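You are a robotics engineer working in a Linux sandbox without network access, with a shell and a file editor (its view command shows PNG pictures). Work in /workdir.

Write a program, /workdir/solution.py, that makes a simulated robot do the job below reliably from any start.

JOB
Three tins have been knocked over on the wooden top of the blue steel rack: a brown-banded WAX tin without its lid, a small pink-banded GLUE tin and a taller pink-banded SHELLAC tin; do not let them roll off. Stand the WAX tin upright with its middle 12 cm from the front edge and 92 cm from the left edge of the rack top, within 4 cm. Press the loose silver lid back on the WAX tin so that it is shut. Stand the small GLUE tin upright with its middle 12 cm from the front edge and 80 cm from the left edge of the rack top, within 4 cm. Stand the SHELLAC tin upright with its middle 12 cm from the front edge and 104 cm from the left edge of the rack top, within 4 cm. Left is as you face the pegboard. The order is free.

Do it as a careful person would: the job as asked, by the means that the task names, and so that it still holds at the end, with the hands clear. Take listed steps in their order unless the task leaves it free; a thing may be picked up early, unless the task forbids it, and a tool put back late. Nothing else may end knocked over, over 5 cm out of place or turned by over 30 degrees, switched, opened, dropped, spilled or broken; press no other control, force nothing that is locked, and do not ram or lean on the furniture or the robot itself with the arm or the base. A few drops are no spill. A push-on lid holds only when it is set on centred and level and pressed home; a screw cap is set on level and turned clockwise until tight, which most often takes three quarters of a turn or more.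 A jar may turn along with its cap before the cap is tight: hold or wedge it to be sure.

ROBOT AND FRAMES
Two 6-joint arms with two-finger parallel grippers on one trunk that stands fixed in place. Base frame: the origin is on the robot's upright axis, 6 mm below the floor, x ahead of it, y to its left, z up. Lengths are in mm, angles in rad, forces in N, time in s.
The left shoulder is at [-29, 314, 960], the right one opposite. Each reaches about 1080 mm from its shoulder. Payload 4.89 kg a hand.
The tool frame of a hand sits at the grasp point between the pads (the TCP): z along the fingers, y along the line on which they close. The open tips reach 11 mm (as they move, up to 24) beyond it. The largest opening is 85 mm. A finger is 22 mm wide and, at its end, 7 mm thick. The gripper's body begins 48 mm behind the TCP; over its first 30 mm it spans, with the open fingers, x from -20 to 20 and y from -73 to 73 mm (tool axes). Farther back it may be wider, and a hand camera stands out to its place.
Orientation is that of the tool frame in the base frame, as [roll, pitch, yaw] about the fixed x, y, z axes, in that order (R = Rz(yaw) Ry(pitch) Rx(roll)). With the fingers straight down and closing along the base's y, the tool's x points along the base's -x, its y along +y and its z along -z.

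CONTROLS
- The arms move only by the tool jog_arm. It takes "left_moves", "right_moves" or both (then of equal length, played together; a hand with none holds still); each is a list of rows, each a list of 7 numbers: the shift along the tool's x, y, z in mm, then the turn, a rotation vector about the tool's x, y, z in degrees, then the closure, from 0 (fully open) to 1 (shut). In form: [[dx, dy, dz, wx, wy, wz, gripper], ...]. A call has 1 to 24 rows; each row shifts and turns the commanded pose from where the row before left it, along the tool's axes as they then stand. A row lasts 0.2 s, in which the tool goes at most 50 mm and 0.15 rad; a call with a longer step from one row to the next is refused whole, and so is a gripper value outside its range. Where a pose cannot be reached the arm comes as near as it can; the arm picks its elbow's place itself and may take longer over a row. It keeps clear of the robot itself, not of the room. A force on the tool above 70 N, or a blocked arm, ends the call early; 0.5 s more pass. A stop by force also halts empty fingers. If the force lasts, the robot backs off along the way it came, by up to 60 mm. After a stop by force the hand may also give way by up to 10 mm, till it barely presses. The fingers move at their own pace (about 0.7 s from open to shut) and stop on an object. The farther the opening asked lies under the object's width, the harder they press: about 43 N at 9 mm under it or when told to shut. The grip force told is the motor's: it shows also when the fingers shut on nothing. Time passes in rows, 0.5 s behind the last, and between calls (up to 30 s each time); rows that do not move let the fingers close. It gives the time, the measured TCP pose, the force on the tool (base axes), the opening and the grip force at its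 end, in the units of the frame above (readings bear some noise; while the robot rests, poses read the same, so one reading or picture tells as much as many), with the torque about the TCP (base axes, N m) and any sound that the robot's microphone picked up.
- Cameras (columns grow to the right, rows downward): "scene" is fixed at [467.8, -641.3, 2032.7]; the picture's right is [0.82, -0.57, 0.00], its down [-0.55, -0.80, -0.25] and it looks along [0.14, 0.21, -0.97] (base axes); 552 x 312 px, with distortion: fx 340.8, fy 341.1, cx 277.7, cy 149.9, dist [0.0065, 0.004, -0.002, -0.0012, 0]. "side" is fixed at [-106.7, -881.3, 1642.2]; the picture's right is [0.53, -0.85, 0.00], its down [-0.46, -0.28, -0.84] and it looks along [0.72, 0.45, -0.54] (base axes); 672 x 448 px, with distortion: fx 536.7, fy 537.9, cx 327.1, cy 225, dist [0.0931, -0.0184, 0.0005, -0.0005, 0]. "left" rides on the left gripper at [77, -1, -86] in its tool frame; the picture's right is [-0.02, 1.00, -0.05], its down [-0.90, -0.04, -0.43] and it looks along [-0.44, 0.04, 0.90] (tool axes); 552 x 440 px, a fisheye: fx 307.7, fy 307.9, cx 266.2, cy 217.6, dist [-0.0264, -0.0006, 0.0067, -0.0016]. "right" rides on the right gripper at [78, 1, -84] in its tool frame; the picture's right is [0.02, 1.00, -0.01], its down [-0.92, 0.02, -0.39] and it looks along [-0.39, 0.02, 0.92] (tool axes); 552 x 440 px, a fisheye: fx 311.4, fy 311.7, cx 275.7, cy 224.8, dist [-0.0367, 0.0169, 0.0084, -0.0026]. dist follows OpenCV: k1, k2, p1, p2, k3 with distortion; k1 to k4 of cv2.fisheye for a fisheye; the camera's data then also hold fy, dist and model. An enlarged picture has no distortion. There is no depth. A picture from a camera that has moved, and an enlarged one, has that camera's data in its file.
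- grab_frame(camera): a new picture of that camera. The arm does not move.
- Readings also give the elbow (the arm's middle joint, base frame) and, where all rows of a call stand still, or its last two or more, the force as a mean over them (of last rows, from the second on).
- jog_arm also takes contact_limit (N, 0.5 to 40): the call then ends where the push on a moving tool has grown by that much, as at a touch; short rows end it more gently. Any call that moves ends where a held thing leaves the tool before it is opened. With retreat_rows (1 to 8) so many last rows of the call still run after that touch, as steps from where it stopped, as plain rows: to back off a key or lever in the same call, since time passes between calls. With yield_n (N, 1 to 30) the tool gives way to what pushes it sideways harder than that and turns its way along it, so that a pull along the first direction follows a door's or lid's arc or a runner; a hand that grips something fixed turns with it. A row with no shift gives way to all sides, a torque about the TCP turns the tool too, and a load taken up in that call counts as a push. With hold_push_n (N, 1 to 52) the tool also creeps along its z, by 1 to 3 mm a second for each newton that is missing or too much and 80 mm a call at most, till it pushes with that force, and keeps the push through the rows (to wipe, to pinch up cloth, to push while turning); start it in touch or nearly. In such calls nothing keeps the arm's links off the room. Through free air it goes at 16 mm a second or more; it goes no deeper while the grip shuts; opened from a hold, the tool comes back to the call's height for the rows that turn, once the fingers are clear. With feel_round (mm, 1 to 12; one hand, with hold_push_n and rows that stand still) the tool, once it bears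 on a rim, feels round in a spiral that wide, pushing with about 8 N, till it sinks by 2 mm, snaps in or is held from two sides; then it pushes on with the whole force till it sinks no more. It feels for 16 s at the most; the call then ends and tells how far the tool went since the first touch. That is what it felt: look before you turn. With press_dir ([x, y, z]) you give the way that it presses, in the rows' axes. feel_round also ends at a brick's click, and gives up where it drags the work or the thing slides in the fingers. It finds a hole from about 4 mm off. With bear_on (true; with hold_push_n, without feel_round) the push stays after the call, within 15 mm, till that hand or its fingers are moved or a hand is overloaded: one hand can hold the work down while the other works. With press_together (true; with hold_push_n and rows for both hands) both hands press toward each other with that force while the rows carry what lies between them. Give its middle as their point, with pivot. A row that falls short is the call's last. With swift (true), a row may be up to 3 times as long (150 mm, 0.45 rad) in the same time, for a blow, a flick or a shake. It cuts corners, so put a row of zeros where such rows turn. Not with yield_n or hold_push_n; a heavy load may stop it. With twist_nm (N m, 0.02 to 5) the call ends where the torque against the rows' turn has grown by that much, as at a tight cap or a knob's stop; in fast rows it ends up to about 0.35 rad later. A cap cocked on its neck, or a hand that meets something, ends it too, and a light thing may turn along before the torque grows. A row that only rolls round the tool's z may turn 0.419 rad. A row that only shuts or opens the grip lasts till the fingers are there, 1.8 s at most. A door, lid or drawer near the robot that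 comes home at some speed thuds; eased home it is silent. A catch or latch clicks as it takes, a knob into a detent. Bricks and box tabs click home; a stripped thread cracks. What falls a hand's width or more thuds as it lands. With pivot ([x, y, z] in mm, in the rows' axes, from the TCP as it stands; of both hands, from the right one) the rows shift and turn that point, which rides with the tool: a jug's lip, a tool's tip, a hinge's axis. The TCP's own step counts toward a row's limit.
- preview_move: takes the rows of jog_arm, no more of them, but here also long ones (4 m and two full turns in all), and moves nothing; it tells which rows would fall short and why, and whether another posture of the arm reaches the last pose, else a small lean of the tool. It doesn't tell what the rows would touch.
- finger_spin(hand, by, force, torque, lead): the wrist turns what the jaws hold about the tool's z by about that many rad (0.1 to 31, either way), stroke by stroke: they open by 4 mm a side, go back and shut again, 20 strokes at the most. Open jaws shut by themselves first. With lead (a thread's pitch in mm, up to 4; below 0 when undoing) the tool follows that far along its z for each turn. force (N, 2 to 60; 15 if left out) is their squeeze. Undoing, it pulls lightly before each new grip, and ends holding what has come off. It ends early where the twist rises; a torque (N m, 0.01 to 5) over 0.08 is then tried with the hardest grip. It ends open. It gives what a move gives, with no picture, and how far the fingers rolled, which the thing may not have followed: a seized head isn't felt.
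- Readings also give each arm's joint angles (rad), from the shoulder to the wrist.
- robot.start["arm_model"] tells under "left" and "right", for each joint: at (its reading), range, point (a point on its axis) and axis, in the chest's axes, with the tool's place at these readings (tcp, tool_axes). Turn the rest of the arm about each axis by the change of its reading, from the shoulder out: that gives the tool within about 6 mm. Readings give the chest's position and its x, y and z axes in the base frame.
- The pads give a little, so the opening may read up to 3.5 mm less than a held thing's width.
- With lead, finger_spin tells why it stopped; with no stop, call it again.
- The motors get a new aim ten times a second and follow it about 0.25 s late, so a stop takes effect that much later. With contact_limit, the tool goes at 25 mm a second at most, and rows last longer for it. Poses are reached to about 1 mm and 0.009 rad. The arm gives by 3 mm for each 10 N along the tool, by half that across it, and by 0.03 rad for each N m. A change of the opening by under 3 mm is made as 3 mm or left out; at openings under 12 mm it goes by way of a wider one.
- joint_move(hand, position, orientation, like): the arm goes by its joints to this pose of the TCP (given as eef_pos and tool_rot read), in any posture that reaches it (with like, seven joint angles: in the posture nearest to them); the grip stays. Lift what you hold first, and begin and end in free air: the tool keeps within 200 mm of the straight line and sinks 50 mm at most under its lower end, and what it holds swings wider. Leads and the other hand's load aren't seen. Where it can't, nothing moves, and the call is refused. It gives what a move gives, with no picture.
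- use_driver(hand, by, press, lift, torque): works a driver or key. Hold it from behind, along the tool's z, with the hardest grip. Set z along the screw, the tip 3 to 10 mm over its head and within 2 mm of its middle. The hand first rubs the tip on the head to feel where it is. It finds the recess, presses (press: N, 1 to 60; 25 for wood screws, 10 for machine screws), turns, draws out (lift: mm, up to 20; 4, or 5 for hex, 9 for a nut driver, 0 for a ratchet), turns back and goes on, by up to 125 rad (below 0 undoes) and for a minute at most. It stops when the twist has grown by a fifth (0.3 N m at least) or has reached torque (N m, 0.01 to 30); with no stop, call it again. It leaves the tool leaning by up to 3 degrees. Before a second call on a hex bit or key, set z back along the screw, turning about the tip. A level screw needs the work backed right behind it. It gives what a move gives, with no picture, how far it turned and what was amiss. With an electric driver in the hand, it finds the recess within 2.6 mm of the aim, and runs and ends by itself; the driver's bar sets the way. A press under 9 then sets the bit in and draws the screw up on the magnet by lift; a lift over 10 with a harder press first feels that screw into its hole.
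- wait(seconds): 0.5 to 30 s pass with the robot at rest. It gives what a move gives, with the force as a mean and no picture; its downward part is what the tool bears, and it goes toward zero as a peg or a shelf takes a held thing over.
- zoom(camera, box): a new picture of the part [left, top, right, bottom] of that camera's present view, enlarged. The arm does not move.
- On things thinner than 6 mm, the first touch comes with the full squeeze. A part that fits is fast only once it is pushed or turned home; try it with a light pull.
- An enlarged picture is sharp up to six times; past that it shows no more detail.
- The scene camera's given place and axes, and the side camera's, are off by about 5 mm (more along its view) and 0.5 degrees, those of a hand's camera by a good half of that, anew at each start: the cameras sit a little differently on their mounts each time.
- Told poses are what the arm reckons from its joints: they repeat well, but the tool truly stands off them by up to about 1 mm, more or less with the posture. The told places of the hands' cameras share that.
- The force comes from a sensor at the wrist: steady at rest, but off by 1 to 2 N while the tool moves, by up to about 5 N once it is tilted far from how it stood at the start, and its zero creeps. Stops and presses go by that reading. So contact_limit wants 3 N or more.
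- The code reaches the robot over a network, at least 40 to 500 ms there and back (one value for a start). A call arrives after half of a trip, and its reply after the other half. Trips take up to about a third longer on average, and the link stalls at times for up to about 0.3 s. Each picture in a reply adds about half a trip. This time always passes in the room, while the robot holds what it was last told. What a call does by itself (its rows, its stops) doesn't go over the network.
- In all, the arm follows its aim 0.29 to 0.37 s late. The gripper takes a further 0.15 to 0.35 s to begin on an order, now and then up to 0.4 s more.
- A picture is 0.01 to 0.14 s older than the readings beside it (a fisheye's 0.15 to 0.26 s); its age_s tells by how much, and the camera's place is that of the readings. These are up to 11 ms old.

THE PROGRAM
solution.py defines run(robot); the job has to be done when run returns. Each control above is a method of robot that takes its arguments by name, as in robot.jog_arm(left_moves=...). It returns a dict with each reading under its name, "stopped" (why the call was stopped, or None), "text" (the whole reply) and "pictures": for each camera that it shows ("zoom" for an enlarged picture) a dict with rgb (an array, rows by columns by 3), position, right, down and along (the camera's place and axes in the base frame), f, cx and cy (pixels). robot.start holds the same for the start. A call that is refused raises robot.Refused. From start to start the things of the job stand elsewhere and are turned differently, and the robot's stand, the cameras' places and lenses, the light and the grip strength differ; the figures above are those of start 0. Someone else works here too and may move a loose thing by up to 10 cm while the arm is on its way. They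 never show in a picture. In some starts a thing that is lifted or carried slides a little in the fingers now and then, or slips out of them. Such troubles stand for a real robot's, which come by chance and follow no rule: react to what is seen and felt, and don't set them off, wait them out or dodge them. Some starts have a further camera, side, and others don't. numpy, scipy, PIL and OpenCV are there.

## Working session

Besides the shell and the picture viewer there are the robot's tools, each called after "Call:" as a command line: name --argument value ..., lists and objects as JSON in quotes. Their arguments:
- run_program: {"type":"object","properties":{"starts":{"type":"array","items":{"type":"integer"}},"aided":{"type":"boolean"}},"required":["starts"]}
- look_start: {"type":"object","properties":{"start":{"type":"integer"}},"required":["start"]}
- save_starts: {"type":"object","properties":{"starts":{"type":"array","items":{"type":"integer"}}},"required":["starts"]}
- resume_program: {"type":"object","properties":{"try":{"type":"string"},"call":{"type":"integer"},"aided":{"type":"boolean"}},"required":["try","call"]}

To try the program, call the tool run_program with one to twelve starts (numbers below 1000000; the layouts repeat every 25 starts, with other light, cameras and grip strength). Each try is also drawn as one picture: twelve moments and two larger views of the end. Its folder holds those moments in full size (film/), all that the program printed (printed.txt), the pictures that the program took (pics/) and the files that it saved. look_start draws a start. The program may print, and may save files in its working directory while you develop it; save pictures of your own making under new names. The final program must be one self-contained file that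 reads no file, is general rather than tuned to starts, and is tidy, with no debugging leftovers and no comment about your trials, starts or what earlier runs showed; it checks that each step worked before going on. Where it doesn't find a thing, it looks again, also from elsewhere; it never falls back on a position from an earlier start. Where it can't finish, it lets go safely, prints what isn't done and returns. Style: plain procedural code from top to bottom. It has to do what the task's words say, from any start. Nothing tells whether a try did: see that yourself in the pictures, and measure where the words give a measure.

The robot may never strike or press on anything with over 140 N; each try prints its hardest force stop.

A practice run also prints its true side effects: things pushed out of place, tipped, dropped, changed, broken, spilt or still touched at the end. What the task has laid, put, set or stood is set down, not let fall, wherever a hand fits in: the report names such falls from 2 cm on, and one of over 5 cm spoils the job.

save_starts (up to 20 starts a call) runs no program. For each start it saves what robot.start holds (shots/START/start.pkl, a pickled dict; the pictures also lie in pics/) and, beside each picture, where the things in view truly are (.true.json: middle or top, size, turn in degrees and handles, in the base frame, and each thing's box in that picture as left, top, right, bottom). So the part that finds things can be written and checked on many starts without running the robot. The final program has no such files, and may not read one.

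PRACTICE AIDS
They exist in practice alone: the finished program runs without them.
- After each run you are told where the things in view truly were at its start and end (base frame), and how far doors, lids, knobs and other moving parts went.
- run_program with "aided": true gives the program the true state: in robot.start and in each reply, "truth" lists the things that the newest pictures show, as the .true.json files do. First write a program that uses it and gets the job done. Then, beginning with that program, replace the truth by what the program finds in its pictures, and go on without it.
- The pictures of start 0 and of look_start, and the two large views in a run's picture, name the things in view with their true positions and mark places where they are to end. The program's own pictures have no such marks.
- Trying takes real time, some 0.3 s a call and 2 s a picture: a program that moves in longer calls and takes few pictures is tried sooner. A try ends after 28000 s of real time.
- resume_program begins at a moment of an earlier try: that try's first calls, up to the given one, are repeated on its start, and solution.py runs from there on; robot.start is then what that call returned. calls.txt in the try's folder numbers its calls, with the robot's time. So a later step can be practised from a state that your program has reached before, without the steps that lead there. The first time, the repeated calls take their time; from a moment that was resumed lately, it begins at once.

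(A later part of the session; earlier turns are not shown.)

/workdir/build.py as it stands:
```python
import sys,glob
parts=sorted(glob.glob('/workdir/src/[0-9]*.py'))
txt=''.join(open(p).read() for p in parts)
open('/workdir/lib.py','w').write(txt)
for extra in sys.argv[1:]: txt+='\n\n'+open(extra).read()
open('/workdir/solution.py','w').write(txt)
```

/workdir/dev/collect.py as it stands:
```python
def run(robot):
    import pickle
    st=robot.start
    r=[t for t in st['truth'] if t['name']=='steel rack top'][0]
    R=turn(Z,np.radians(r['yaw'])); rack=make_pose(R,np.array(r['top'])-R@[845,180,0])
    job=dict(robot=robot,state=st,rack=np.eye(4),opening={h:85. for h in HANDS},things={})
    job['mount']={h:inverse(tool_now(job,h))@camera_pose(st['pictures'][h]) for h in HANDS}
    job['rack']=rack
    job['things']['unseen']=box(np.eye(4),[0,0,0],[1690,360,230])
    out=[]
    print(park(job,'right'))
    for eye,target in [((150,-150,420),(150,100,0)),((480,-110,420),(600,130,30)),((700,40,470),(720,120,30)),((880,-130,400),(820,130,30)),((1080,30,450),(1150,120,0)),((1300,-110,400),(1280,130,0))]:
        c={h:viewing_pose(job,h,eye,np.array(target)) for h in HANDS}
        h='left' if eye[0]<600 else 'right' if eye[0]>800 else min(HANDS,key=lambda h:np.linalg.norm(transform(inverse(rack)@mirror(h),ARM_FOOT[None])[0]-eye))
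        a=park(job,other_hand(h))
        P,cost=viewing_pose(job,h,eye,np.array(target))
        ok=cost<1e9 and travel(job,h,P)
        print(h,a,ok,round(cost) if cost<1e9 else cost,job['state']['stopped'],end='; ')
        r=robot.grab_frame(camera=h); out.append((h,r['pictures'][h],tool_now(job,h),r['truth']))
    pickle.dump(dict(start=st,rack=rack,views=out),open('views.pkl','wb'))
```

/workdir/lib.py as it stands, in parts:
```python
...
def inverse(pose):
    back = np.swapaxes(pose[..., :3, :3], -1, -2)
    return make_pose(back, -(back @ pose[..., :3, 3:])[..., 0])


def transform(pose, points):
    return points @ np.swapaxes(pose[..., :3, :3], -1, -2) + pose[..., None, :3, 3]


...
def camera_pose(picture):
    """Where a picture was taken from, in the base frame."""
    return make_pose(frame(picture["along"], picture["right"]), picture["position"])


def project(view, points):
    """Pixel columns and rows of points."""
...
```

View /tmp/a.png

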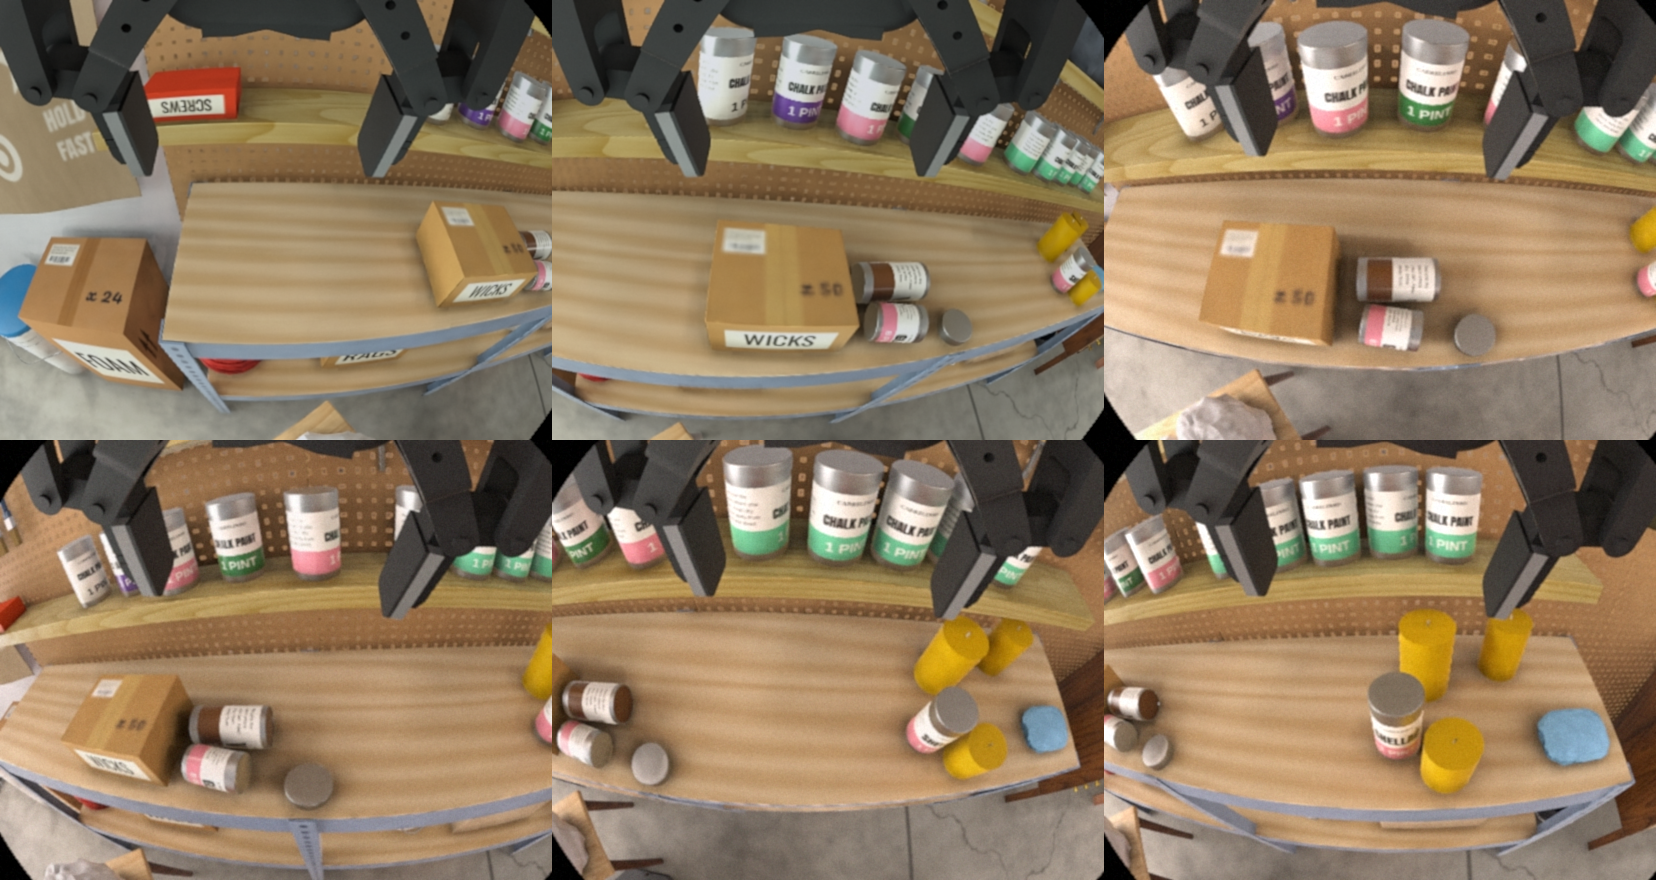

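```bash
cd /workdir; sed -i "s/    pickle.dump(dict(start/    park(job,'right'); robot.grab_frame(camera='right'); pickle.dump(dict(start/; s/print(h,a,ok,round(cost) if cost<1e9 else cost,job\['state'\]\['stopped'\],end='; ')/print(h[0],int(a and ok),round(min(cost,9999)),end='; ')/" dev/collect.py; python3 build.py dev/collect.py
```

```text
(no output)
```

Call:
run_program --starts '[0,1,2,3,4,5,6,7,8,9,10,11]' --aided true

```text
start 0: the program ran to its end; ended at 27 s after 16 calls; force stops 0; side effects: none; picture: runs/006_start0/film.png
truly, at the start (base frame, mm): wax tin middle [715.0, -246.0, 969.0], turned -90.0 degrees; steel rack top top [730.0, -434.0, 821.0], turned -90.0 degrees; glue tin middle [630.0, -246.0, 945.0], turned -90.0 degrees; shellac tin middle [660.0, -822.0, 855.0], turned -94.0 degrees; glue tin lid middle [630.0, -246.0, 988.0], turned -90.0 degrees
truly, at the end (base frame, mm): wax tin middle [715.0, -246.0, 969.0], turned -90.0 degrees; steel rack top top [730.0, -434.0, 821.0], turned -90.0 degrees; glue tin middle [630.0, -246.0, 945.0], turned -90.0 degrees; shellac tin middle [660.0, -822.0, 855.0], turned -94.0 degrees; glue tin lid middle [630.0, -246.0, 988.0], turned -90.0 degrees
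True
l 1 0; l 1 0; r 1 50; r 1 0; r 1 24; r 1 0;

start 1: the program ran to its end; ended at 25 s after 16 calls; force stops 0; side effects: none; picture: runs/006_start1/film.png
truly, at the start (base frame, mm): wax tin middle [692.0, -285.0, 958.0], turned -95.0 degrees; steel rack top top [692.0, -474.0, 808.0], turned -95.0 degrees; glue tin middle [607.0, -278.0, 934.0], turned -95.0 degrees; shellac tin middle [580.0, -986.0, 862.0], turned -95.0 degrees; webbing roll middle [808.0, -548.0, 1296.0], turned 78.0 degrees; chalk paint tin lid middle [796.0, -666.0, 1135.0], turned 4.0 degrees; chalk paint tin lid middle [815.0, -517.0, 1135.0], turned -48.0 degrees; chalk paint tin lid middle [788.0, -760.0, 1135.0], turned -82.0 degrees; chalk paint tin middle [796.0, -666.0, 1072.0], turned 4.0 degrees; glue tin lid middle [607.0, -278.0, 977.0], turned -95.0 degrees; grey tool bag middle [780.0, -813.0, 1350.0]; chalk paint tin middle [815.0, -517.0, 1072.0], turned -48.0 degrees; chalk paint tin lid middle [808.0, -399.0, 1135.0], turned -89.0 degrees; chalk paint tin middle [788.0, -760.0, 1072.0], turned -82.0 degrees; oil tin middle [821.0, -368.0, 1316.0], turned -170.0 degrees; oil tin lid middle [821.0, -368.0, 1369.0], turned -170.0 degrees
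truly, at the end (base frame, mm): wax tin middle [692.0, -285.0, 958.0], turned -95.0 degrees; steel rack top top [692.0, -474.0, 808.0], turned -95.0 degrees; glue tin middle [607.0, -278.0, 934.0], turned -95.0 degrees; shellac tin middle [580.0, -986.0, 862.0], turned -95.0 degrees; glue tin lid middle [607.0, -278.0, 977.0], turned -95.0 degrees
True
l 1 0; l 1 0; r 1 50; r 1 0; r 1 50; r 1 0;

start 2: the program ran to its end; ended at 25 s after 16 calls; force stops 0; side effects: none; picture: runs/006_start2/film.png
truly, at the start (base frame, mm): wax tin middle [771.0, 309.0, 842.0], turned -118.0 degrees; steel rack top top [832.0, 233.0, 809.0], turned -45.0 degrees; glue tin middle [627.0, 294.0, 846.0], turned -45.0 degrees; shellac tin middle [995.0, -28.0, 863.0], turned -45.0 degrees; chalk paint tin lid middle [619.0, 596.0, 1136.0], turned -68.0 degrees; chalk paint tin lid middle [708.0, 508.0, 1136.0], turned 24.0 degrees
truly, at the end (base frame, mm): wax tin middle [771.0, 309.0, 842.0], turned -118.0 degrees; steel rack top top [832.0, 233.0, 809.0], turned -45.0 degrees; glue tin middle [627.0, 294.0, 846.0], turned -45.0 degrees; shellac tin middle [995.0, -28.0, 863.0], turned -45.0 degrees; chalk paint tin lid middle [619.0, 596.0, 1136.0], turned -68.0 degrees; chalk paint tin lid middle [708.0, 508.0, 1136.0], turned 24.0 degrees; chalk paint tin middle [619.0, 596.0, 1073.0], turned -68.0 degrees
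True
l 1 211; l 1 0; l 1 78; r 1 0; r 1 190; r 1 123;

start 3: the program ran to its end; ended at 31 s after 16 calls; force stops 0; side effects: none; picture: runs/006_start3/film.png
truly, at the start (base frame, mm): wax tin middle [620.0, 349.0, 971.0], turned -44.0 degrees; steel rack top top [791.0, 200.0, 819.0], turned -46.0 degrees; glue tin middle [555.0, 296.0, 947.0], turned 140.0 degrees; shellac tin middle [1053.0, -175.0, 873.0], turned -46.0 degrees; chalk paint tin lid middle [584.0, 573.0, 1145.0], turned -52.0 degrees; chalk paint tin lid middle [678.0, 489.0, 1145.0], turned -30.0 degrees; chalk paint tin middle [584.0, 573.0, 1082.0], turned -52.0 degrees; glue tin lid middle [555.0, 296.0, 990.0], turned 140.0 degrees; chalk paint tin middle [678.0, 489.0, 1082.0], turned -30.0 degrees; chalk paint tin lid middle [749.0, 418.0, 1145.0], turned 27.0 degrees; chalk paint tin middle [749.0, 418.0, 1082.0], turned 27.0 degrees; oil tin middle [801.0, 357.0, 1326.0], turned -67.0 degrees; oil tin lid middle [801.0, 357.0, 1379.0], turned -67.0 degrees; chalk paint tin lid middle [815.0, 336.0, 1145.0], turned -71.0 degrees; narrow paint brush middle [476.0, 764.0, 1309.0], turned -46.0 degrees; chalk paint tin middle [815.0, 336.0, 1082.0], turned -71.0 degrees
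truly, at the end (base frame, mm): wax tin middle [620.0, 349.0, 971.0], turned -44.0 degrees; steel rack top top [791.0, 200.0, 819.0], turned -46.0 degrees; glue tin middle [555.0, 296.0, 947.0], turned 140.0 degrees; shellac tin middle [1053.0, -175.0, 873.0], turned -46.0 degrees; glue tin lid middle [555.0, 296.0, 990.0], turned 140.0 degrees; chalk paint tin lid middle [584.0, 573.0, 1145.0], turned -52.0 degrees; chalk paint tin lid middle [678.0, 489.0, 1145.0], turned -30.0 degrees; chalk paint tin middle [584.0, 573.0, 1082.0], turned -52.0 degrees; chalk paint tin middle [678.0, 489.0, 1082.0], turned -30.0 degrees; chalk paint tin lid middle [749.0, 418.0, 1145.0], turned 27.0 degrees
True
l 1 223; l 1 0; l 1 74; r 1 0; r 1 141; r 1 86;

start 4: the program ran to its end; ended at 29 s after 16 calls; force stops 0; side effects: none; picture: runs/006_start4/film.png
truly, at the start (base frame, mm): wax tin middle [687.0, 344.0, 866.0], turned -43.0 degrees; steel rack top top [837.0, 228.0, 805.0], turned -43.0 degrees; glue tin middle [629.0, 282.0, 842.0], turned -43.0 degrees; shellac tin middle [996.0, -14.0, 859.0], turned -43.0 degrees; chalk paint tin lid middle [611.0, 595.0, 1132.0], turned 14.0 degrees; chalk paint tin lid middle [704.0, 514.0, 1132.0], turned -16.0 degrees; chalk paint tin lid middle [770.0, 437.0, 1132.0], turned 33.0 degrees; chalk paint tin middle [611.0, 595.0, 1069.0], turned 14.0 degrees
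truly, at the end (base frame, mm): wax tin middle [687.0, 344.0, 866.0], turned -43.0 degrees; steel rack top top [837.0, 228.0, 805.0], turned -43.0 degrees; glue tin middle [629.0, 282.0, 842.0], turned -43.0 degrees; shellac tin middle [996.0, -14.0, 859.0], turned -43.0 degrees; chalk paint tin lid middle [611.0, 595.0, 1132.0], turned 14.0 degrees; chalk paint tin lid middle [704.0, 514.0, 1132.0], turned -16.0 degrees; chalk paint tin middle [611.0, 595.0, 1069.0], turned 14.0 degrees
True
l 1 146; l 1 0; l 1 86; r 1 0; r 1 182; r 1 123;

start 5: the program ran to its end; ended at 31 s after 16 calls; force stops 0; side effects: none; picture: runs/006_start5/film.png
truly, at the start (base frame, mm): wax tin middle [708.0, 357.0, 958.0], turned -49.0 degrees; steel rack top top [845.0, 234.0, 806.0], turned -43.0 degrees; glue tin middle [640.0, 294.0, 935.0], turned -66.0 degrees; shellac tin middle [1024.0, -28.0, 860.0], turned -43.0 degrees; glue tin lid middle [640.0, 294.0, 977.0], turned -66.0 degrees; chalk paint tin lid middle [700.0, 518.0, 1132.0], turned -56.0 degrees; chalk paint tin lid middle [632.0, 589.0, 1132.0], turned 47.0 degrees; chalk paint tin lid middle [781.0, 440.0, 1132.0], turned -8.0 degrees; chalk paint tin middle [700.0, 518.0, 1069.0], turned -56.0 degrees; chalk paint tin middle [632.0, 589.0, 1069.0], turned 47.0 degrees; oil tin middle [844.0, 390.0, 1313.0], turned -64.0 degrees; chalk paint tin middle [781.0, 440.0, 1069.0], turned -8.0 degrees; oil tin lid middle [844.0, 390.0, 1366.0], turned -64.0 degrees; chalk paint tin lid middle [864.0, 365.0, 1132.0], turned -64.0 degrees; wicks box middle [611.0, 386.0, 852.0], turned -49.0 degrees; chalk paint tin middle [864.0, 365.0, 1069.0], turned -64.0 degrees
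truly, at the end (base frame, mm): wax tin middle [708.0, 357.0, 958.0], turned -49.0 degrees; steel rack top top [845.0, 234.0, 806.0], turned -43.0 degrees; glue tin middle [640.0, 294.0, 935.0], turned -66.0 degrees; shellac tin middle [1024.0, -28.0, 860.0], turned -43.0 degrees; chalk paint tin lid middle [632.0, 589.0, 1132.0], turned 47.0 degrees; glue tin lid middle [640.0, 294.0, 977.0], turned -66.0 degrees; chalk paint tin lid middle [700.0, 518.0, 1132.0], turned -56.0 degrees; chalk paint tin middle [632.0, 589.0, 1069.0], turned 47.0 degrees
True
l 1 146; l 1 0; l 1 86; r 1 0; r 1 180; r 1 123;

start 6: the program ran to its end; ended at 32 s after 16 calls; force stops 0; side effects: none; picture: runs/006_start6/film.png
truly, at the start (base frame, mm): wax tin middle [704.0, -295.0, 969.0], turned -89.0 degrees; steel rack top top [700.0, -479.0, 815.0], turned -91.0 degrees; glue tin middle [623.0, -309.0, 946.0], turned 24.0 degrees; shellac tin middle [703.0, -822.0, 869.0], turned -91.0 degrees; glue tin lid middle [623.0, -309.0, 989.0], turned 24.0 degrees; webbing roll middle [811.0, -544.0, 1305.0], turned 109.0 degrees; oil tin middle [817.0, -375.0, 1323.0], turned -112.0 degrees; chalk paint tin lid middle [808.0, -504.0, 1142.0], turned -73.0 degrees; chalk paint tin lid middle [819.0, -408.0, 1142.0], turned -50.0 degrees; oil tin lid middle [817.0, -375.0, 1376.0], turned -112.0 degrees; chalk paint tin middle [808.0, -504.0, 1079.0], turned -73.0 degrees; chalk paint tin middle [819.0, -408.0, 1079.0], turned -50.0 degrees; chalk paint tin lid middle [817.0, -300.0, 1142.0], turned -45.0 degrees; chalk paint tin middle [819.0, -66.0, 1079.0], turned -65.0 degrees
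truly, at the end (base frame, mm): wax tin middle [704.0, -295.0, 969.0], turned -89.0 degrees; steel rack top top [700.0, -479.0, 815.0], turned -91.0 degrees; glue tin middle [623.0, -309.0, 946.0], turned 24.0 degrees; shellac tin middle [703.0, -822.0, 869.0], turned -91.0 degrees; glue tin lid middle [623.0, -309.0, 989.0], turned 24.0 degrees
True
l 1 0; l 1 0; r 1 50; r 1 0; r 1 50; r 1 0;

start 7: the program ran to its end; ended at 25 s after 16 calls; force stops 0; side effects: none; picture: runs/006_start7/film.png
truly, at the start (base frame, mm): wax tin middle [719.0, -128.0, 963.0], turned -88.0 degrees; steel rack top top [757.0, -322.0, 817.0], turned -83.0 degrees; glue tin middle [634.0, -141.0, 940.0], turned -144.0 degrees; shellac tin middle [744.0, -833.0, 871.0], turned -83.0 degrees; glue tin lid middle [634.0, -141.0, 982.0], turned -144.0 degrees; chalk paint tin lid middle [820.0, 106.0, 1143.0], turned -82.0 degrees
truly, at the end (base frame, mm): wax tin middle [719.0, -128.0, 963.0], turned -88.0 degrees; steel rack top top [757.0, -322.0, 817.0], turned -83.0 degrees; glue tin middle [634.0, -141.0, 940.0], turned -144.0 degrees; shellac tin middle [744.0, -833.0, 871.0], turned -83.0 degrees
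True
l 1 0; l 1 0; r 1 50; r 1 0; r 1 50; r 1 0;

start 8: the program ran to its end; ended at 31 s after 16 calls; force stops 0; side effects: none; picture: runs/006_start8/film.png
truly, at the start (base frame, mm): wax tin middle [710.0, 250.0, 953.0], turned -51.0 degrees; steel rack top top [842.0, 114.0, 808.0], turned -51.0 degrees; glue tin middle [644.0, 196.0, 930.0], turned -51.0 degrees; shellac tin middle [1035.0, -235.0, 862.0], turned -51.0 degrees; glue tin lid middle [644.0, 196.0, 972.0], turned -51.0 degrees
truly, at the end (base frame, mm): wax tin middle [710.0, 250.0, 953.0], turned -51.0 degrees; steel rack top top [842.0, 114.0, 808.0], turned -51.0 degrees; glue tin middle [644.0, 196.0, 930.0], turned -51.0 degrees; shellac tin middle [1035.0, -235.0, 862.0], turned -51.0 degrees; chalk paint tin lid middle [682.0, 514.0, 1134.0], turned -19.0 degrees; narrow paint brush middle [573.0, 701.0, 1298.0], turned -51.0 degrees; chalk paint tin middle [682.0, 514.0, 1071.0], turned -19.0 degrees; chalk paint tin lid middle [756.0, 419.0, 1134.0], turned -58.0 degrees
True
l 1 115; l 1 0; l 1 74; r 1 0; r 1 125; r 1 55;

start 9: the program ran to its end; ended at 27 s after 16 calls; force stops 0; side effects: none; picture: runs/006_start9/film.png
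truly, at the start (base frame, mm): wax tin middle [713.0, 243.0, 966.0], turned -37.0 degrees; steel rack top top [841.0, 57.0, 820.0], turned -52.0 degrees; glue tin middle [667.0, 174.0, 942.0], turned -35.0 degrees; shellac tin middle [1070.0, -350.0, 874.0], turned -52.0 degrees
truly, at the end (base frame, mm): wax tin middle [713.0, 243.0, 966.0], turned -37.0 degrees; steel rack top top [841.0, 57.0, 820.0], turned -52.0 degrees; glue tin middle [667.0, 174.0, 942.0], turned -35.0 degrees; shellac tin middle [1070.0, -350.0, 874.0], turned -52.0 degrees; chalk paint tin lid middle [686.0, 451.0, 1146.0], turned 40.0 degrees; narrow paint brush middle [582.0, 649.0, 1311.0], turned -52.0 degrees; chalk paint tin middle [686.0, 451.0, 1084.0], turned 40.0 degrees; medium paint brush middle [533.0, 711.0, 1309.0], turned -52.0 degrees; chalk paint tin lid middle [761.0, 367.0, 1146.0], turned 9.0 degrees
True
l 1 84; l 1 0; l 1 103; r 1 0; r 1 125; r 1 75;

start 10: the program ran to its end; ended at 43 s after 18 calls; force stops 0; side effects: none; picture: runs/006_start10/film.png
truly, at the start (base frame, mm): wax tin middle [647.0, 358.0, 964.0], turned -47.0 degrees; steel rack top top [797.0, 222.0, 817.0], turned -45.0 degrees; glue tin middle [592.0, 308.0, 941.0], turned 175.0 degrees; shellac tin middle [1054.0, -135.0, 871.0], turned -45.0 degrees; glue tin lid middle [592.0, 308.0, 983.0], turned 175.0 degrees; chalk paint tin lid middle [678.0, 515.0, 1144.0], turned -35.0 degrees; chalk paint tin lid middle [580.0, 596.0, 1144.0], turned -44.0 degrees; oil tin middle [803.0, 378.0, 1325.0], turned -66.0 degrees; chalk paint tin lid middle [756.0, 438.0, 1144.0], turned 26.0 degrees; oil tin lid middle [803.0, 378.0, 1378.0], turned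 -66.0 degrees; chalk paint tin middle [678.0, 515.0, 1081.0], turned -35.0 degrees; chalk paint tin middle [580.0, 596.0, 1081.0], turned -44.0 degrees
truly, at the end (base frame, mm): wax tin middle [647.0, 358.0, 964.0], turned -47.0 degrees; steel rack top top [797.0, 222.0, 817.0], turned -45.0 degrees; glue tin middle [592.0, 308.0, 941.0], turned 175.0 degrees; shellac tin middle [1054.0, -135.0, 871.0], turned -45.0 degrees; chalk paint tin lid middle [580.0, 596.0, 1144.0], turned -44.0 degrees; glue tin lid middle [592.0, 308.0, 983.0], turned 175.0 degrees; chalk paint tin lid middle [678.0, 515.0, 1144.0], turned -35.0 degrees; chalk paint tin middle [580.0, 596.0, 1081.0], turned -44.0 degrees; chalk paint tin middle [678.0, 515.0, 1081.0], turned -35.0 degrees; chalk paint tin lid middle [756.0, 438.0, 1144.0], turned 26.0 degrees
True
l 1 254; l 1 0; l 1 74; r 1 0; r 1 163; r 1 86;

start 11: the program ran to its end; ended at 26 s after 16 calls; force stops 0; side effects: none; picture: runs/006_start11/film.png
truly, at the start (base frame, mm): wax tin middle [711.0, 266.0, 961.0], turned -50.0 degrees; steel rack top top [844.0, 131.0, 813.0], turned -50.0 degrees; glue tin middle [646.0, 211.0, 938.0], turned -50.0 degrees; shellac tin middle [1029.0, -291.0, 847.0], turned -113.0 degrees
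truly, at the end (base frame, mm): wax tin middle [711.0, 266.0, 961.0], turned -50.0 degrees; steel rack top top [844.0, 131.0, 813.0], turned -50.0 degrees; glue tin middle [646.0, 211.0, 938.0], turned -50.0 degrees; shellac tin middle [1029.0, -291.0, 847.0], turned -113.0 degrees; chalk paint tin lid middle [679.0, 507.0, 1139.0], turned 32.0 degrees; chalk paint tin middle [679.0, 507.0, 1077.0], turned 32.0 degrees; chalk paint tin lid middle [745.0, 437.0, 1139.0], turned 31.0 degrees; narrow paint brush middle [566.0, 714.0, 1304.0], turned -50.0 degrees; glue tin lid middle [646.0, 211.0, 980.0], turned -50.0 degrees
True
l 1 115; l 1 0; l 1 74; r 1 0; r 1 140; r 1 86;
```

Call:
run_program --starts '[12,13,15,16,17,18,19,45,21,22,23,24]' --aided true

```text
start 12: the program ran to its end; ended at 26 s after 16 calls; force stops 0; side effects: none; picture: runs/007_start12/film.png
truly, at the start (base frame, mm): wax tin middle [711.0, -341.0, 955.0], turned -88.0 degrees; steel rack top top [674.0, -564.0, 809.0], turned -96.0 degrees; glue tin middle [619.0, -345.0, 931.0], turned 90.0 degrees; shellac tin middle [643.0, -834.0, 841.0], turned 180.0 degrees; glue tin lid middle [619.0, -345.0, 974.0], turned 90.0 degrees; oil tin middle [799.0, -470.0, 1316.0], turned -117.0 degrees; webbing roll middle [771.0, -654.0, 1297.0], turned 54.0 degrees; oil tin lid middle [799.0, -470.0, 1369.0], turned -117.0 degrees; chalk paint tin lid middle [782.0, -599.0, 1135.0], turned -42.0 degrees
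truly, at the end (base frame, mm): wax tin middle [711.0, -341.0, 955.0], turned -88.0 degrees; steel rack top top [674.0, -564.0, 809.0], turned -96.0 degrees; glue tin middle [619.0, -345.0, 931.0], turned 90.0 degrees; shellac tin middle [643.0, -834.0, 841.0], turned 180.0 degrees; glue tin lid middle [619.0, -345.0, 974.0], turned 90.0 degrees
True
l 1 0; l 1 0; r 1 50; r 1 0; r 1 50; r 1 0;

start 13: the program ran to its end; ended at 27 s after 16 calls; force stops 0; side effects: none; picture: runs/007_start13/film.png
truly, at the start (base frame, mm): wax tin middle [696.0, -377.0, 845.0], turned -3.0 degrees; steel rack top top [712.0, -496.0, 812.0], turned -92.0 degrees; glue tin middle [610.0, -326.0, 841.0], turned -1.0 degrees; shellac tin middle [644.0, -902.0, 845.0], turned -20.0 degrees; webbing roll middle [821.0, -565.0, 1300.0], turned 123.0 degrees; oil tin middle [838.0, -402.0, 1319.0], turned -132.0 degrees; oil tin lid middle [838.0, -402.0, 1372.0], turned -132.0 degrees; chalk paint tin lid middle [824.0, -423.0, 1138.0], turned -88.0 degrees
truly, at the end (base frame, mm): wax tin middle [696.0, -377.0, 845.0], turned -3.0 degrees; steel rack top top [712.0, -496.0, 812.0], turned -92.0 degrees; glue tin middle [610.0, -326.0, 841.0], turned -1.0 degrees; shellac tin middle [644.0, -902.0, 845.0], turned -20.0 degrees
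True
l 1 0; l 1 0; r 1 50; r 1 0; r 1 50; r 1 0;

start 15: the program ran to its end; ended at 28 s after 16 calls; force stops 0; side effects: none; picture: runs/007_start15/film.png
truly, at the start (base frame, mm): wax tin middle [717.0, 218.0, 847.0], turned 23.0 degrees; steel rack top top [837.0, 157.0, 814.0], turned -49.0 degrees; glue tin middle [625.0, 228.0, 850.0], turned -49.0 degrees; shellac tin middle [1097.0, -249.0, 868.0], turned -49.0 degrees; chalk paint tin lid middle [654.0, 535.0, 1140.0], turned 14.0 degrees; chalk paint tin lid middle [734.0, 442.0, 1140.0], turned -23.0 degrees; chalk paint tin middle [654.0, 535.0, 1077.0], turned 14.0 degrees; chalk paint tin middle [734.0, 442.0, 1077.0], turned -23.0 degrees
truly, at the end (base frame, mm): wax tin middle [717.0, 218.0, 847.0], turned 23.0 degrees; steel rack top top [837.0, 157.0, 814.0], turned -49.0 degrees; glue tin middle [625.0, 228.0, 850.0], turned -49.0 degrees; shellac tin middle [1097.0, -249.0, 868.0], turned -49.0 degrees; chalk paint tin lid middle [654.0, 535.0, 1140.0], turned 14.0 degrees; chalk paint tin middle [654.0, 535.0, 1077.0], turned 14.0 degrees; chalk paint tin lid middle [734.0, 442.0, 1140.0], turned -23.0 degrees
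True
l 1 115; l 1 0; l 1 86; r 1 0; r 1 139; r 1 86;

start 16: the program ran to its end; ended at 27 s after 16 calls; force stops 0; side effects: none; picture: runs/007_start16/film.png
truly, at the start (base frame, mm): wax tin middle [690.0, -281.0, 885.0], turned -92.0 degrees; steel rack top top [698.0, -471.0, 824.0], turned -92.0 degrees; glue tin middle [606.0, -277.0, 861.0], turned -92.0 degrees; shellac tin middle [605.0, -988.0, 878.0], turned -92.0 degrees; oil tin middle [824.0, -381.0, 1332.0], turned -160.0 degrees; oil tin lid middle [824.0, -381.0, 1385.0], turned -160.0 degrees
truly, at the end (base frame, mm): wax tin middle [690.0, -281.0, 885.0], turned -92.0 degrees; steel rack top top [698.0, -471.0, 824.0], turned -92.0 degrees; glue tin middle [606.0, -277.0, 861.0], turned -92.0 degrees; shellac tin middle [605.0, -988.0, 878.0], turned -92.0 degrees
True
l 1 0; l 1 0; r 1 50; r 1 0; r 1 24; r 1 0;

start 17: the program ran to its end; ended at 28 s after 16 calls; force stops 0; side effects: none; picture: runs/007_start17/film.png
truly, at the start (base frame, mm): wax tin middle [699.0, 290.0, 980.0], turned -49.0 degrees; steel rack top top [841.0, 137.0, 823.0], turned -49.0 degrees; glue tin middle [639.0, 228.0, 956.0], turned -80.0 degrees; shellac tin middle [1036.0, -193.0, 876.0], turned -49.0 degrees; glue tin lid middle [639.0, 228.0, 999.0], turned -80.0 degrees
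truly, at the end (base frame, mm): wax tin middle [699.0, 290.0, 980.0], turned -49.0 degrees; steel rack top top [841.0, 137.0, 823.0], turned -49.0 degrees; glue tin middle [639.0, 228.0, 956.0], turned -80.0 degrees; shellac tin middle [1036.0, -193.0, 876.0], turned -49.0 degrees; chalk paint tin lid middle [667.0, 526.0, 1149.0], turned -69.0 degrees; chalk paint tin lid middle [735.0, 430.0, 1149.0], turned -11.0 degrees; glue tin lid middle [639.0, 228.0, 999.0], turned -80.0 degrees; chalk paint tin middle [667.0, 526.0, 1086.0], turned -69.0 degrees; chalk paint tin middle [735.0, 430.0, 1086.0], turned -11.0 degrees
True
l 1 115; l 1 0; l 1 78; r 1 0; r 1 147; r 1 86;

start 18: the program ran to its end; ended at 36 s after 16 calls; force stops 0; side effects: none; picture: runs/007_start18/film.png
truly, at the start (base frame, mm): wax tin middle [707.0, 274.0, 957.0], turned -47.0 degrees; steel rack top top [847.0, 146.0, 813.0], turned -47.0 degrees; glue tin middle [599.0, 193.0, 843.0], turned -43.0 degrees; shellac tin middle [1067.0, -117.0, 867.0], turned -47.0 degrees; chalk paint tin lid middle [721.0, 444.0, 1139.0], turned -65.0 degrees; chalk paint tin lid middle [658.0, 526.0, 1139.0], turned 4.0 degrees; chalk paint tin middle [721.0, 444.0, 1076.0], turned -65.0 degrees; chalk paint tin lid middle [804.0, 353.0, 1139.0], turned 28.0 degrees; chalk paint tin middle [658.0, 526.0, 1076.0], turned 4.0 degrees; chalk paint tin middle [804.0, 353.0, 1076.0], turned 28.0 degrees
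truly, at the end (base frame, mm): wax tin middle [707.0, 274.0, 957.0], turned -47.0 degrees; steel rack top top [847.0, 146.0, 813.0], turned -47.0 degrees; glue tin middle [599.0, 193.0, 843.0], turned -43.0 degrees; shellac tin middle [1067.0, -117.0, 867.0], turned -47.0 degrees; chalk paint tin lid middle [658.0, 526.0, 1139.0], turned 4.0 degrees; chalk paint tin lid middle [721.0, 444.0, 1139.0], turned -65.0 degrees; chalk paint tin middle [658.0, 526.0, 1076.0], turned 4.0 degrees; narrow paint brush middle [540.0, 715.0, 1303.0], turned -47.0 degrees; chalk paint tin middle [721.0, 444.0, 1076.0], turned -65.0 degrees
True
l 1 115; l 1 0; l 1 86; r 1 0; r 1 163; r 1 91;

start 19: the program ran to its end; ended at 29 s after 16 calls; force stops 0; side effects: none; picture: runs/007_start19/film.png
truly, at the start (base frame, mm): wax tin middle [726.0, -397.0, 854.0], turned 175.0 degrees; steel rack top top [703.0, -516.0, 820.0], turned -94.0 degrees; glue tin middle [557.0, -341.0, 851.0], turned -7.0 degrees; shellac tin middle [595.0, -1004.0, 874.0], turned -94.0 degrees; oil tin middle [823.0, -411.0, 1328.0], turned -169.0 degrees; oil tin lid middle [823.0, -411.0, 1380.0], turned -169.0 degrees; webbing roll middle [816.0, -605.0, 1307.0], turned 122.0 degrees; chalk paint tin lid middle [819.0, -546.0, 1147.0], turned -84.0 degrees
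truly, at the end (base frame, mm): wax tin middle [726.0, -397.0, 854.0], turned 175.0 degrees; steel rack top top [703.0, -516.0, 820.0], turned -94.0 degrees; glue tin middle [557.0, -341.0, 851.0], turned -7.0 degrees; shellac tin middle [595.0, -1004.0, 874.0], turned -94.0 degrees
True
l 1 0; l 1 0; r 1 50; r 1 0; r 1 50; r 1 0;

start 45: the program ran to its end; ended at 30 s after 16 calls; force stops 0; side effects: none; picture: runs/007_start45/film.png
truly, at the start (base frame, mm): wax tin middle [614.0, 398.0, 966.0], turned -39.0 degrees; steel rack top top [790.0, 294.0, 816.0], turned -39.0 degrees; glue tin middle [557.0, 338.0, 943.0], turned -128.0 degrees; shellac tin middle [1034.0, 51.0, 869.0], turned -39.0 degrees; glue tin lid middle [557.0, 338.0, 985.0], turned -128.0 degrees; chalk paint tin lid middle [645.0, 564.0, 1142.0], turned -36.0 degrees; chalk paint tin lid middle [550.0, 632.0, 1142.0], turned 18.0 degrees; oil tin middle [779.0, 450.0, 1323.0], turned -60.0 degrees; chalk paint tin lid middle [724.0, 508.0, 1142.0], turned -60.0 degrees; oil tin lid middle [779.0, 450.0, 1376.0], turned -60.0 degrees; chalk paint tin middle [645.0, 564.0, 1079.0], turned -36.0 degrees; chalk paint tin middle [550.0, 632.0, 1079.0], turned 18.0 degrees; chalk paint tin middle [724.0, 508.0, 1079.0], turned -60.0 degrees; chalk paint tin lid middle [807.0, 437.0, 1142.0], turned -14.0 degrees; chalk paint tin middle [807.0, 437.0, 1079.0], turned -14.0 degrees; wicks box middle [521.0, 415.0, 861.0], turned -39.0 degrees
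truly, at the end (base frame, mm): wax tin middle [614.0, 398.0, 966.0], turned -39.0 degrees; steel rack top top [790.0, 294.0, 816.0], turned -39.0 degrees; glue tin middle [557.0, 338.0, 943.0], turned -128.0 degrees; shellac tin middle [1034.0, 51.0, 869.0], turned -39.0 degrees; glue tin lid middle [557.0, 338.0, 985.0], turned -128.0 degrees; chalk paint tin lid middle [550.0, 632.0, 1142.0], turned 18.0 degrees; chalk paint tin lid middle [645.0, 564.0, 1142.0], turned -36.0 degrees; chalk paint tin middle [550.0, 632.0, 1079.0], turned 18.0 degrees; chalk paint tin middle [645.0, 564.0, 1079.0], turned -36.0 degrees; chalk paint tin lid middle [724.0, 508.0, 1142.0], turned -60.0 degrees; oil tin middle [779.0, 450.0, 1323.0], turned -60.0 degrees
True
l 1 211; l 1 0; l 1 86; r 1 0; r 1 190; r 1 128;

start 21: the program ran to its end; ended at 43 s after 18 calls; force stops 0; side effects: none; picture: runs/007_start21/film.png
truly, at the start (base frame, mm): wax tin middle [701.0, 289.0, 850.0], turned 38.0 degrees; steel rack top top [816.0, 244.0, 818.0], turned -45.0 degrees; glue tin middle [609.0, 306.0, 854.0], turned -46.0 degrees; shellac tin middle [1051.0, -93.0, 872.0], turned -45.0 degrees; chalk paint tin lid middle [605.0, 622.0, 1144.0], turned -3.0 degrees; chalk paint tin lid middle [697.0, 528.0, 1144.0], turned 19.0 degrees
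truly, at the end (base frame, mm): wax tin middle [701.0, 289.0, 850.0], turned 38.0 degrees; steel rack top top [816.0, 244.0, 818.0], turned -45.0 degrees; glue tin middle [609.0, 306.0, 854.0], turned -46.0 degrees; shellac tin middle [1051.0, -93.0, 872.0], turned -45.0 degrees; chalk paint tin lid middle [605.0, 622.0, 1144.0], turned -3.0 degrees; chalk paint tin lid middle [697.0, 528.0, 1144.0], turned 19.0 degrees; chalk paint tin middle [605.0, 622.0, 1081.0], turned -3.0 degrees
True
l 1 275; l 1 0; l 1 74; r 1 0; r 1 171; r 1 86;

start 22: the program ran to its end; ended at 27 s after 16 calls; force stops 0; side effects: none; picture: runs/007_start22/film.png
truly, at the start (base frame, mm): wax tin middle [722.0, -270.0, 971.0], turned -90.0 degrees; steel rack top top [715.0, -498.0, 814.0], turned -92.0 degrees; glue tin middle [644.0, -283.0, 948.0], turned 3.0 degrees; shellac tin middle [627.0, -1005.0, 868.0], turned -92.0 degrees; glue tin lid middle [644.0, -283.0, 990.0], turned 3.0 degrees
truly, at the end (base frame, mm): wax tin middle [722.0, -270.0, 971.0], turned -90.0 degrees; steel rack top top [715.0, -498.0, 814.0], turned -92.0 degrees; glue tin middle [644.0, -283.0, 948.0], turned 3.0 degrees; shellac tin middle [627.0, -1005.0, 868.0], turned -92.0 degrees; glue tin lid middle [644.0, -283.0, 990.0], turned 3.0 degrees
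True
l 1 0; l 1 0; r 1 50; r 1 0; r 1 50; r 1 0;

start 23: the program ran to its end; ended at 27 s after 16 calls; force stops 0; side effects: none; picture: runs/007_start23/film.png
truly, at the start (base frame, mm): wax tin middle [695.0, 284.0, 965.0], turned -39.0 degrees; steel rack top top [859.0, 105.0, 812.0], turned -49.0 degrees; glue tin middle [654.0, 221.0, 942.0], turned -149.0 degrees; shellac tin middle [1103.0, -278.0, 866.0], turned -49.0 degrees
truly, at the end (base frame, mm): wax tin middle [695.0, 284.0, 965.0], turned -39.0 degrees; steel rack top top [859.0, 105.0, 812.0], turned -49.0 degrees; glue tin middle [654.0, 221.0, 942.0], turned -149.0 degrees; shellac tin middle [1103.0, -278.0, 866.0], turned -49.0 degrees; chalk paint tin lid middle [682.0, 495.0, 1139.0], turned 24.0 degrees; narrow paint brush middle [567.0, 681.0, 1303.0], turned -49.0 degrees; chalk paint tin lid middle [742.0, 406.0, 1139.0], turned 24.0 degrees; chalk paint tin middle [682.0, 495.0, 1076.0], turned 24.0 degrees; medium paint brush middle [514.0, 740.0, 1301.0], turned -49.0 degrees; glue tin lid middle [654.0, 221.0, 984.0], turned -149.0 degrees
True
l 1 84; l 1 0; l 1 105; r 1 0; r 1 139; r 1 86;

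start 24: the program ran to its end; ended at 25 s after 16 calls; force stops 0; side effects: none; picture: runs/007_start24/film.png
truly, at the start (base frame, mm): wax tin middle [703.0, -193.0, 965.0], turned -94.0 degrees; steel rack top top [740.0, -411.0, 821.0], turned -86.0 degrees; glue tin middle [618.0, -200.0, 941.0], turned 155.0 degrees; shellac tin middle [728.0, -755.0, 874.0], turned -86.0 degrees; screws box middle [802.0, 394.0, 1057.0], turned -87.0 degrees; wide paint brush middle [850.0, 390.0, 1308.0], turned -86.0 degrees; medium paint brush middle [856.0, 302.0, 1310.0], turned -86.0 degrees
truly, at the end (base frame, mm): wax tin middle [703.0, -193.0, 965.0], turned -94.0 degrees; steel rack top top [740.0, -411.0, 821.0], turned -86.0 degrees; glue tin middle [618.0, -200.0, 941.0], turned 155.0 degrees; shellac tin middle [728.0, -755.0, 874.0], turned -86.0 degrees; glue tin lid middle [618.0, -200.0, 984.0], turned 155.0 degrees
True
l 1 0; l 1 0; r 1 50; r 1 0; r 1 50; r 1 0;
```

```bash
cd /workdir; mkdir -p data; for d in runs/00[567]_start*; do s=${d##*start}; [ -f $d/views.pkl ] && cp $d/views.pkl data/$s.pkl; done; cat > ds.py <<'E'
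import pickle,glob,numpy as np
from lib import *
STARTS=sorted(int(f[5:-4]) for f in glob.glob('data/*.pkl'))
def load(s):
    d=pickle.load(open(f'data/{s}.pkl','rb')); rack=d['rack']; T={}
    yaw0=np.degrees(np.arctan2(rack[1,0],rack[0,0]))
    for tl in [d['start']['truth']]+[v[3] for v in d['views']]:
        for t in tl:
            if 'centre' in t:
                t=dict(t); t['c']=transform(inverse(rack),np.array([t['centre']]))[0]
                if 'yaw' in t: t['ryaw']=t['yaw']-yaw0
                if t['c'][2]<200 and t['c'][2]>0: T[t['name']+(str(t['size'][2]) if 'candle' in t['name'] else '')]=t
    d['T']=T
    return d
E
python3 - <<'E'
from ds import *
ims=[]
for s in STARTS:
    d=load(s); T=d['T']
    print(s,' '.join(f"{k[:5]}{np.round(t['c'][:2]).astype(int).tolist()}{[int(x) for x in t.get('size',[])][(1 if 'cand' in k else 0):]}"+(f"{t['ryaw']:.0f}" if 'wick' in k else f"t{t['tilt']}" if 'lid' in k else '') for k,t in sorted(T.items()) if 'tin' not in k or k=='wax tin lid').replace(', ',','))
    p=d['views'][3][1]; p['pose']=inverse(d['rack'])@camera_pose(p)
    c=project(p,T['wax tin lid']['c']) if 'wax tin lid' in T else project(p,np.array([850,50,9.]))
    ims.append(cv2.getRectSubPix(p['rgb'],(240,200),(float(c[0])+70,float(c[1])+60))[::-1,::-1,::-1])
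cv2.imwrite('/tmp/a.png',np.vstack([np.hstack(ims[i*5:i*5+5]) for i in range(5)]))
E
```

```text
0 beesw[1352,215][84,129] beesw[1339,110][80,89] wax t[853,50][68,68,19]t0 wicks[589,128][201,173,88]-8
1 beesw[1398,236][81,132] beesw[1463,132][77,83] wax t[853,49][68,68,19]t0 wicks[598,120][188,156,89]-16
2 beesw[1194,218][81,137] beesw[1225,104][83,88] wax t[854,49][68,68,19]t0 wicks[532,131][202,151,84]-24
3 beesw[1396,104][74,85] wax t[853,50][68,68,19]t0 wicks[538,112][208,156,92]2
4 beesw[1326,225][76,113] beesw[1168,184][78,125] beesw[1219,74][79,95] wax t[854,49][68,68,19]t0 wicks[515,153][185,163,85]10
5 beesw[1202,203][84,138] beesw[1218,74][75,86] wax t[854,49][68,68,19]t0 wicks[570,132][213,159,92]-6
6 beesw[1294,196][84,96] wax t[853,50][68,68,19]t0 wicks[577,122][212,171,94]2
7 beesw[1420,214][83,131] beesw[1439,108][82,84] wax t[852,49][68,68,19]t0 wicks[561,128][211,173,86]-5
8 beesw[1313,194][78,129] beesw[1317,82][80,97] wax t[853,49][68,68,19]t0 wicks[609,148][188,161,85]-10
9 beesw[1338,207][80,135] beesw[1385,95][82,89] wax t[853,49][68,68,19]t0 wicks[551,129][208,163,85]15
10 beesw[1319,208][85,135] beesw[1368,86][86,89] wax t[853,50][68,68,19]t0 wicks[559,128][212,149,87]-2
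11 beesw[1407,120][83,93] wax t[853,49][68,68,19]t0 wicks[563,108][205,154,88]6
12 beesw[1233,194][81,96] wax t[854,49][68,68,19]t0 wicks[542,128][213,157,86]8
13 beesw[1328,212][77,138] beesw[1347,104][84,97] wax t[853,50][68,68,19]t0 wicks[549,122][186,162,85]-2
14 beesw[1336,225][84,130] beesw[1361,63][75,83] wax t[852,49][68,68,19]t0 wicks[542,120][185,162,95]-3
15 beesw[1406,127][78,90] wax t[853,49][68,68,19]t0 wicks[534,136][194,151,92]-11
16 beesw[1405,216][85,134] beesw[1468,94][86,88] wax t[852,49][68,68,19]t0 wicks[516,138][203,163,85]-3
17 beesw[1304,211][76,133] beesw[1297,105][80,88] wax t[853,49][68,68,19]t0 wicks[553,128][210,155,97]0
18 beesw[1249,249][77,135] beesw[1215,96][75,94] wax t[852,49][68,68,19]t0 wicks[589,143][199,149,84]25
19 beesw[1360,215][82,136] beesw[1411,112][75,83] wax t[852,49][68,68,19]t0 wicks[544,158][186,161,93]-2
21 beesw[1283,203][86,129] beesw[1357,125][76,84] wax t[853,49][68,68,19]t0 wicks[517,121][198,150,89]-13
22 beesw[1428,64][85,92] wax t[854,50][68,68,19]t0 wicks[535,132][207,156,97]2
23 beesw[1337,229][77,129] beesw[1385,133][77,96] wax t[853,49][68,68,19]t0 wicks[528,115][210,167,93]10
24 beesw[1225,237][79,141] beesw[1251,76][85,95] wax t[852,50][68,68,19]t0 wicks[533,116][212,159,84]-8
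45 beesw[1277,126][75,91] wax t[853,50][68,68,19]t0 wicks[560,105][210,158,90]0
```

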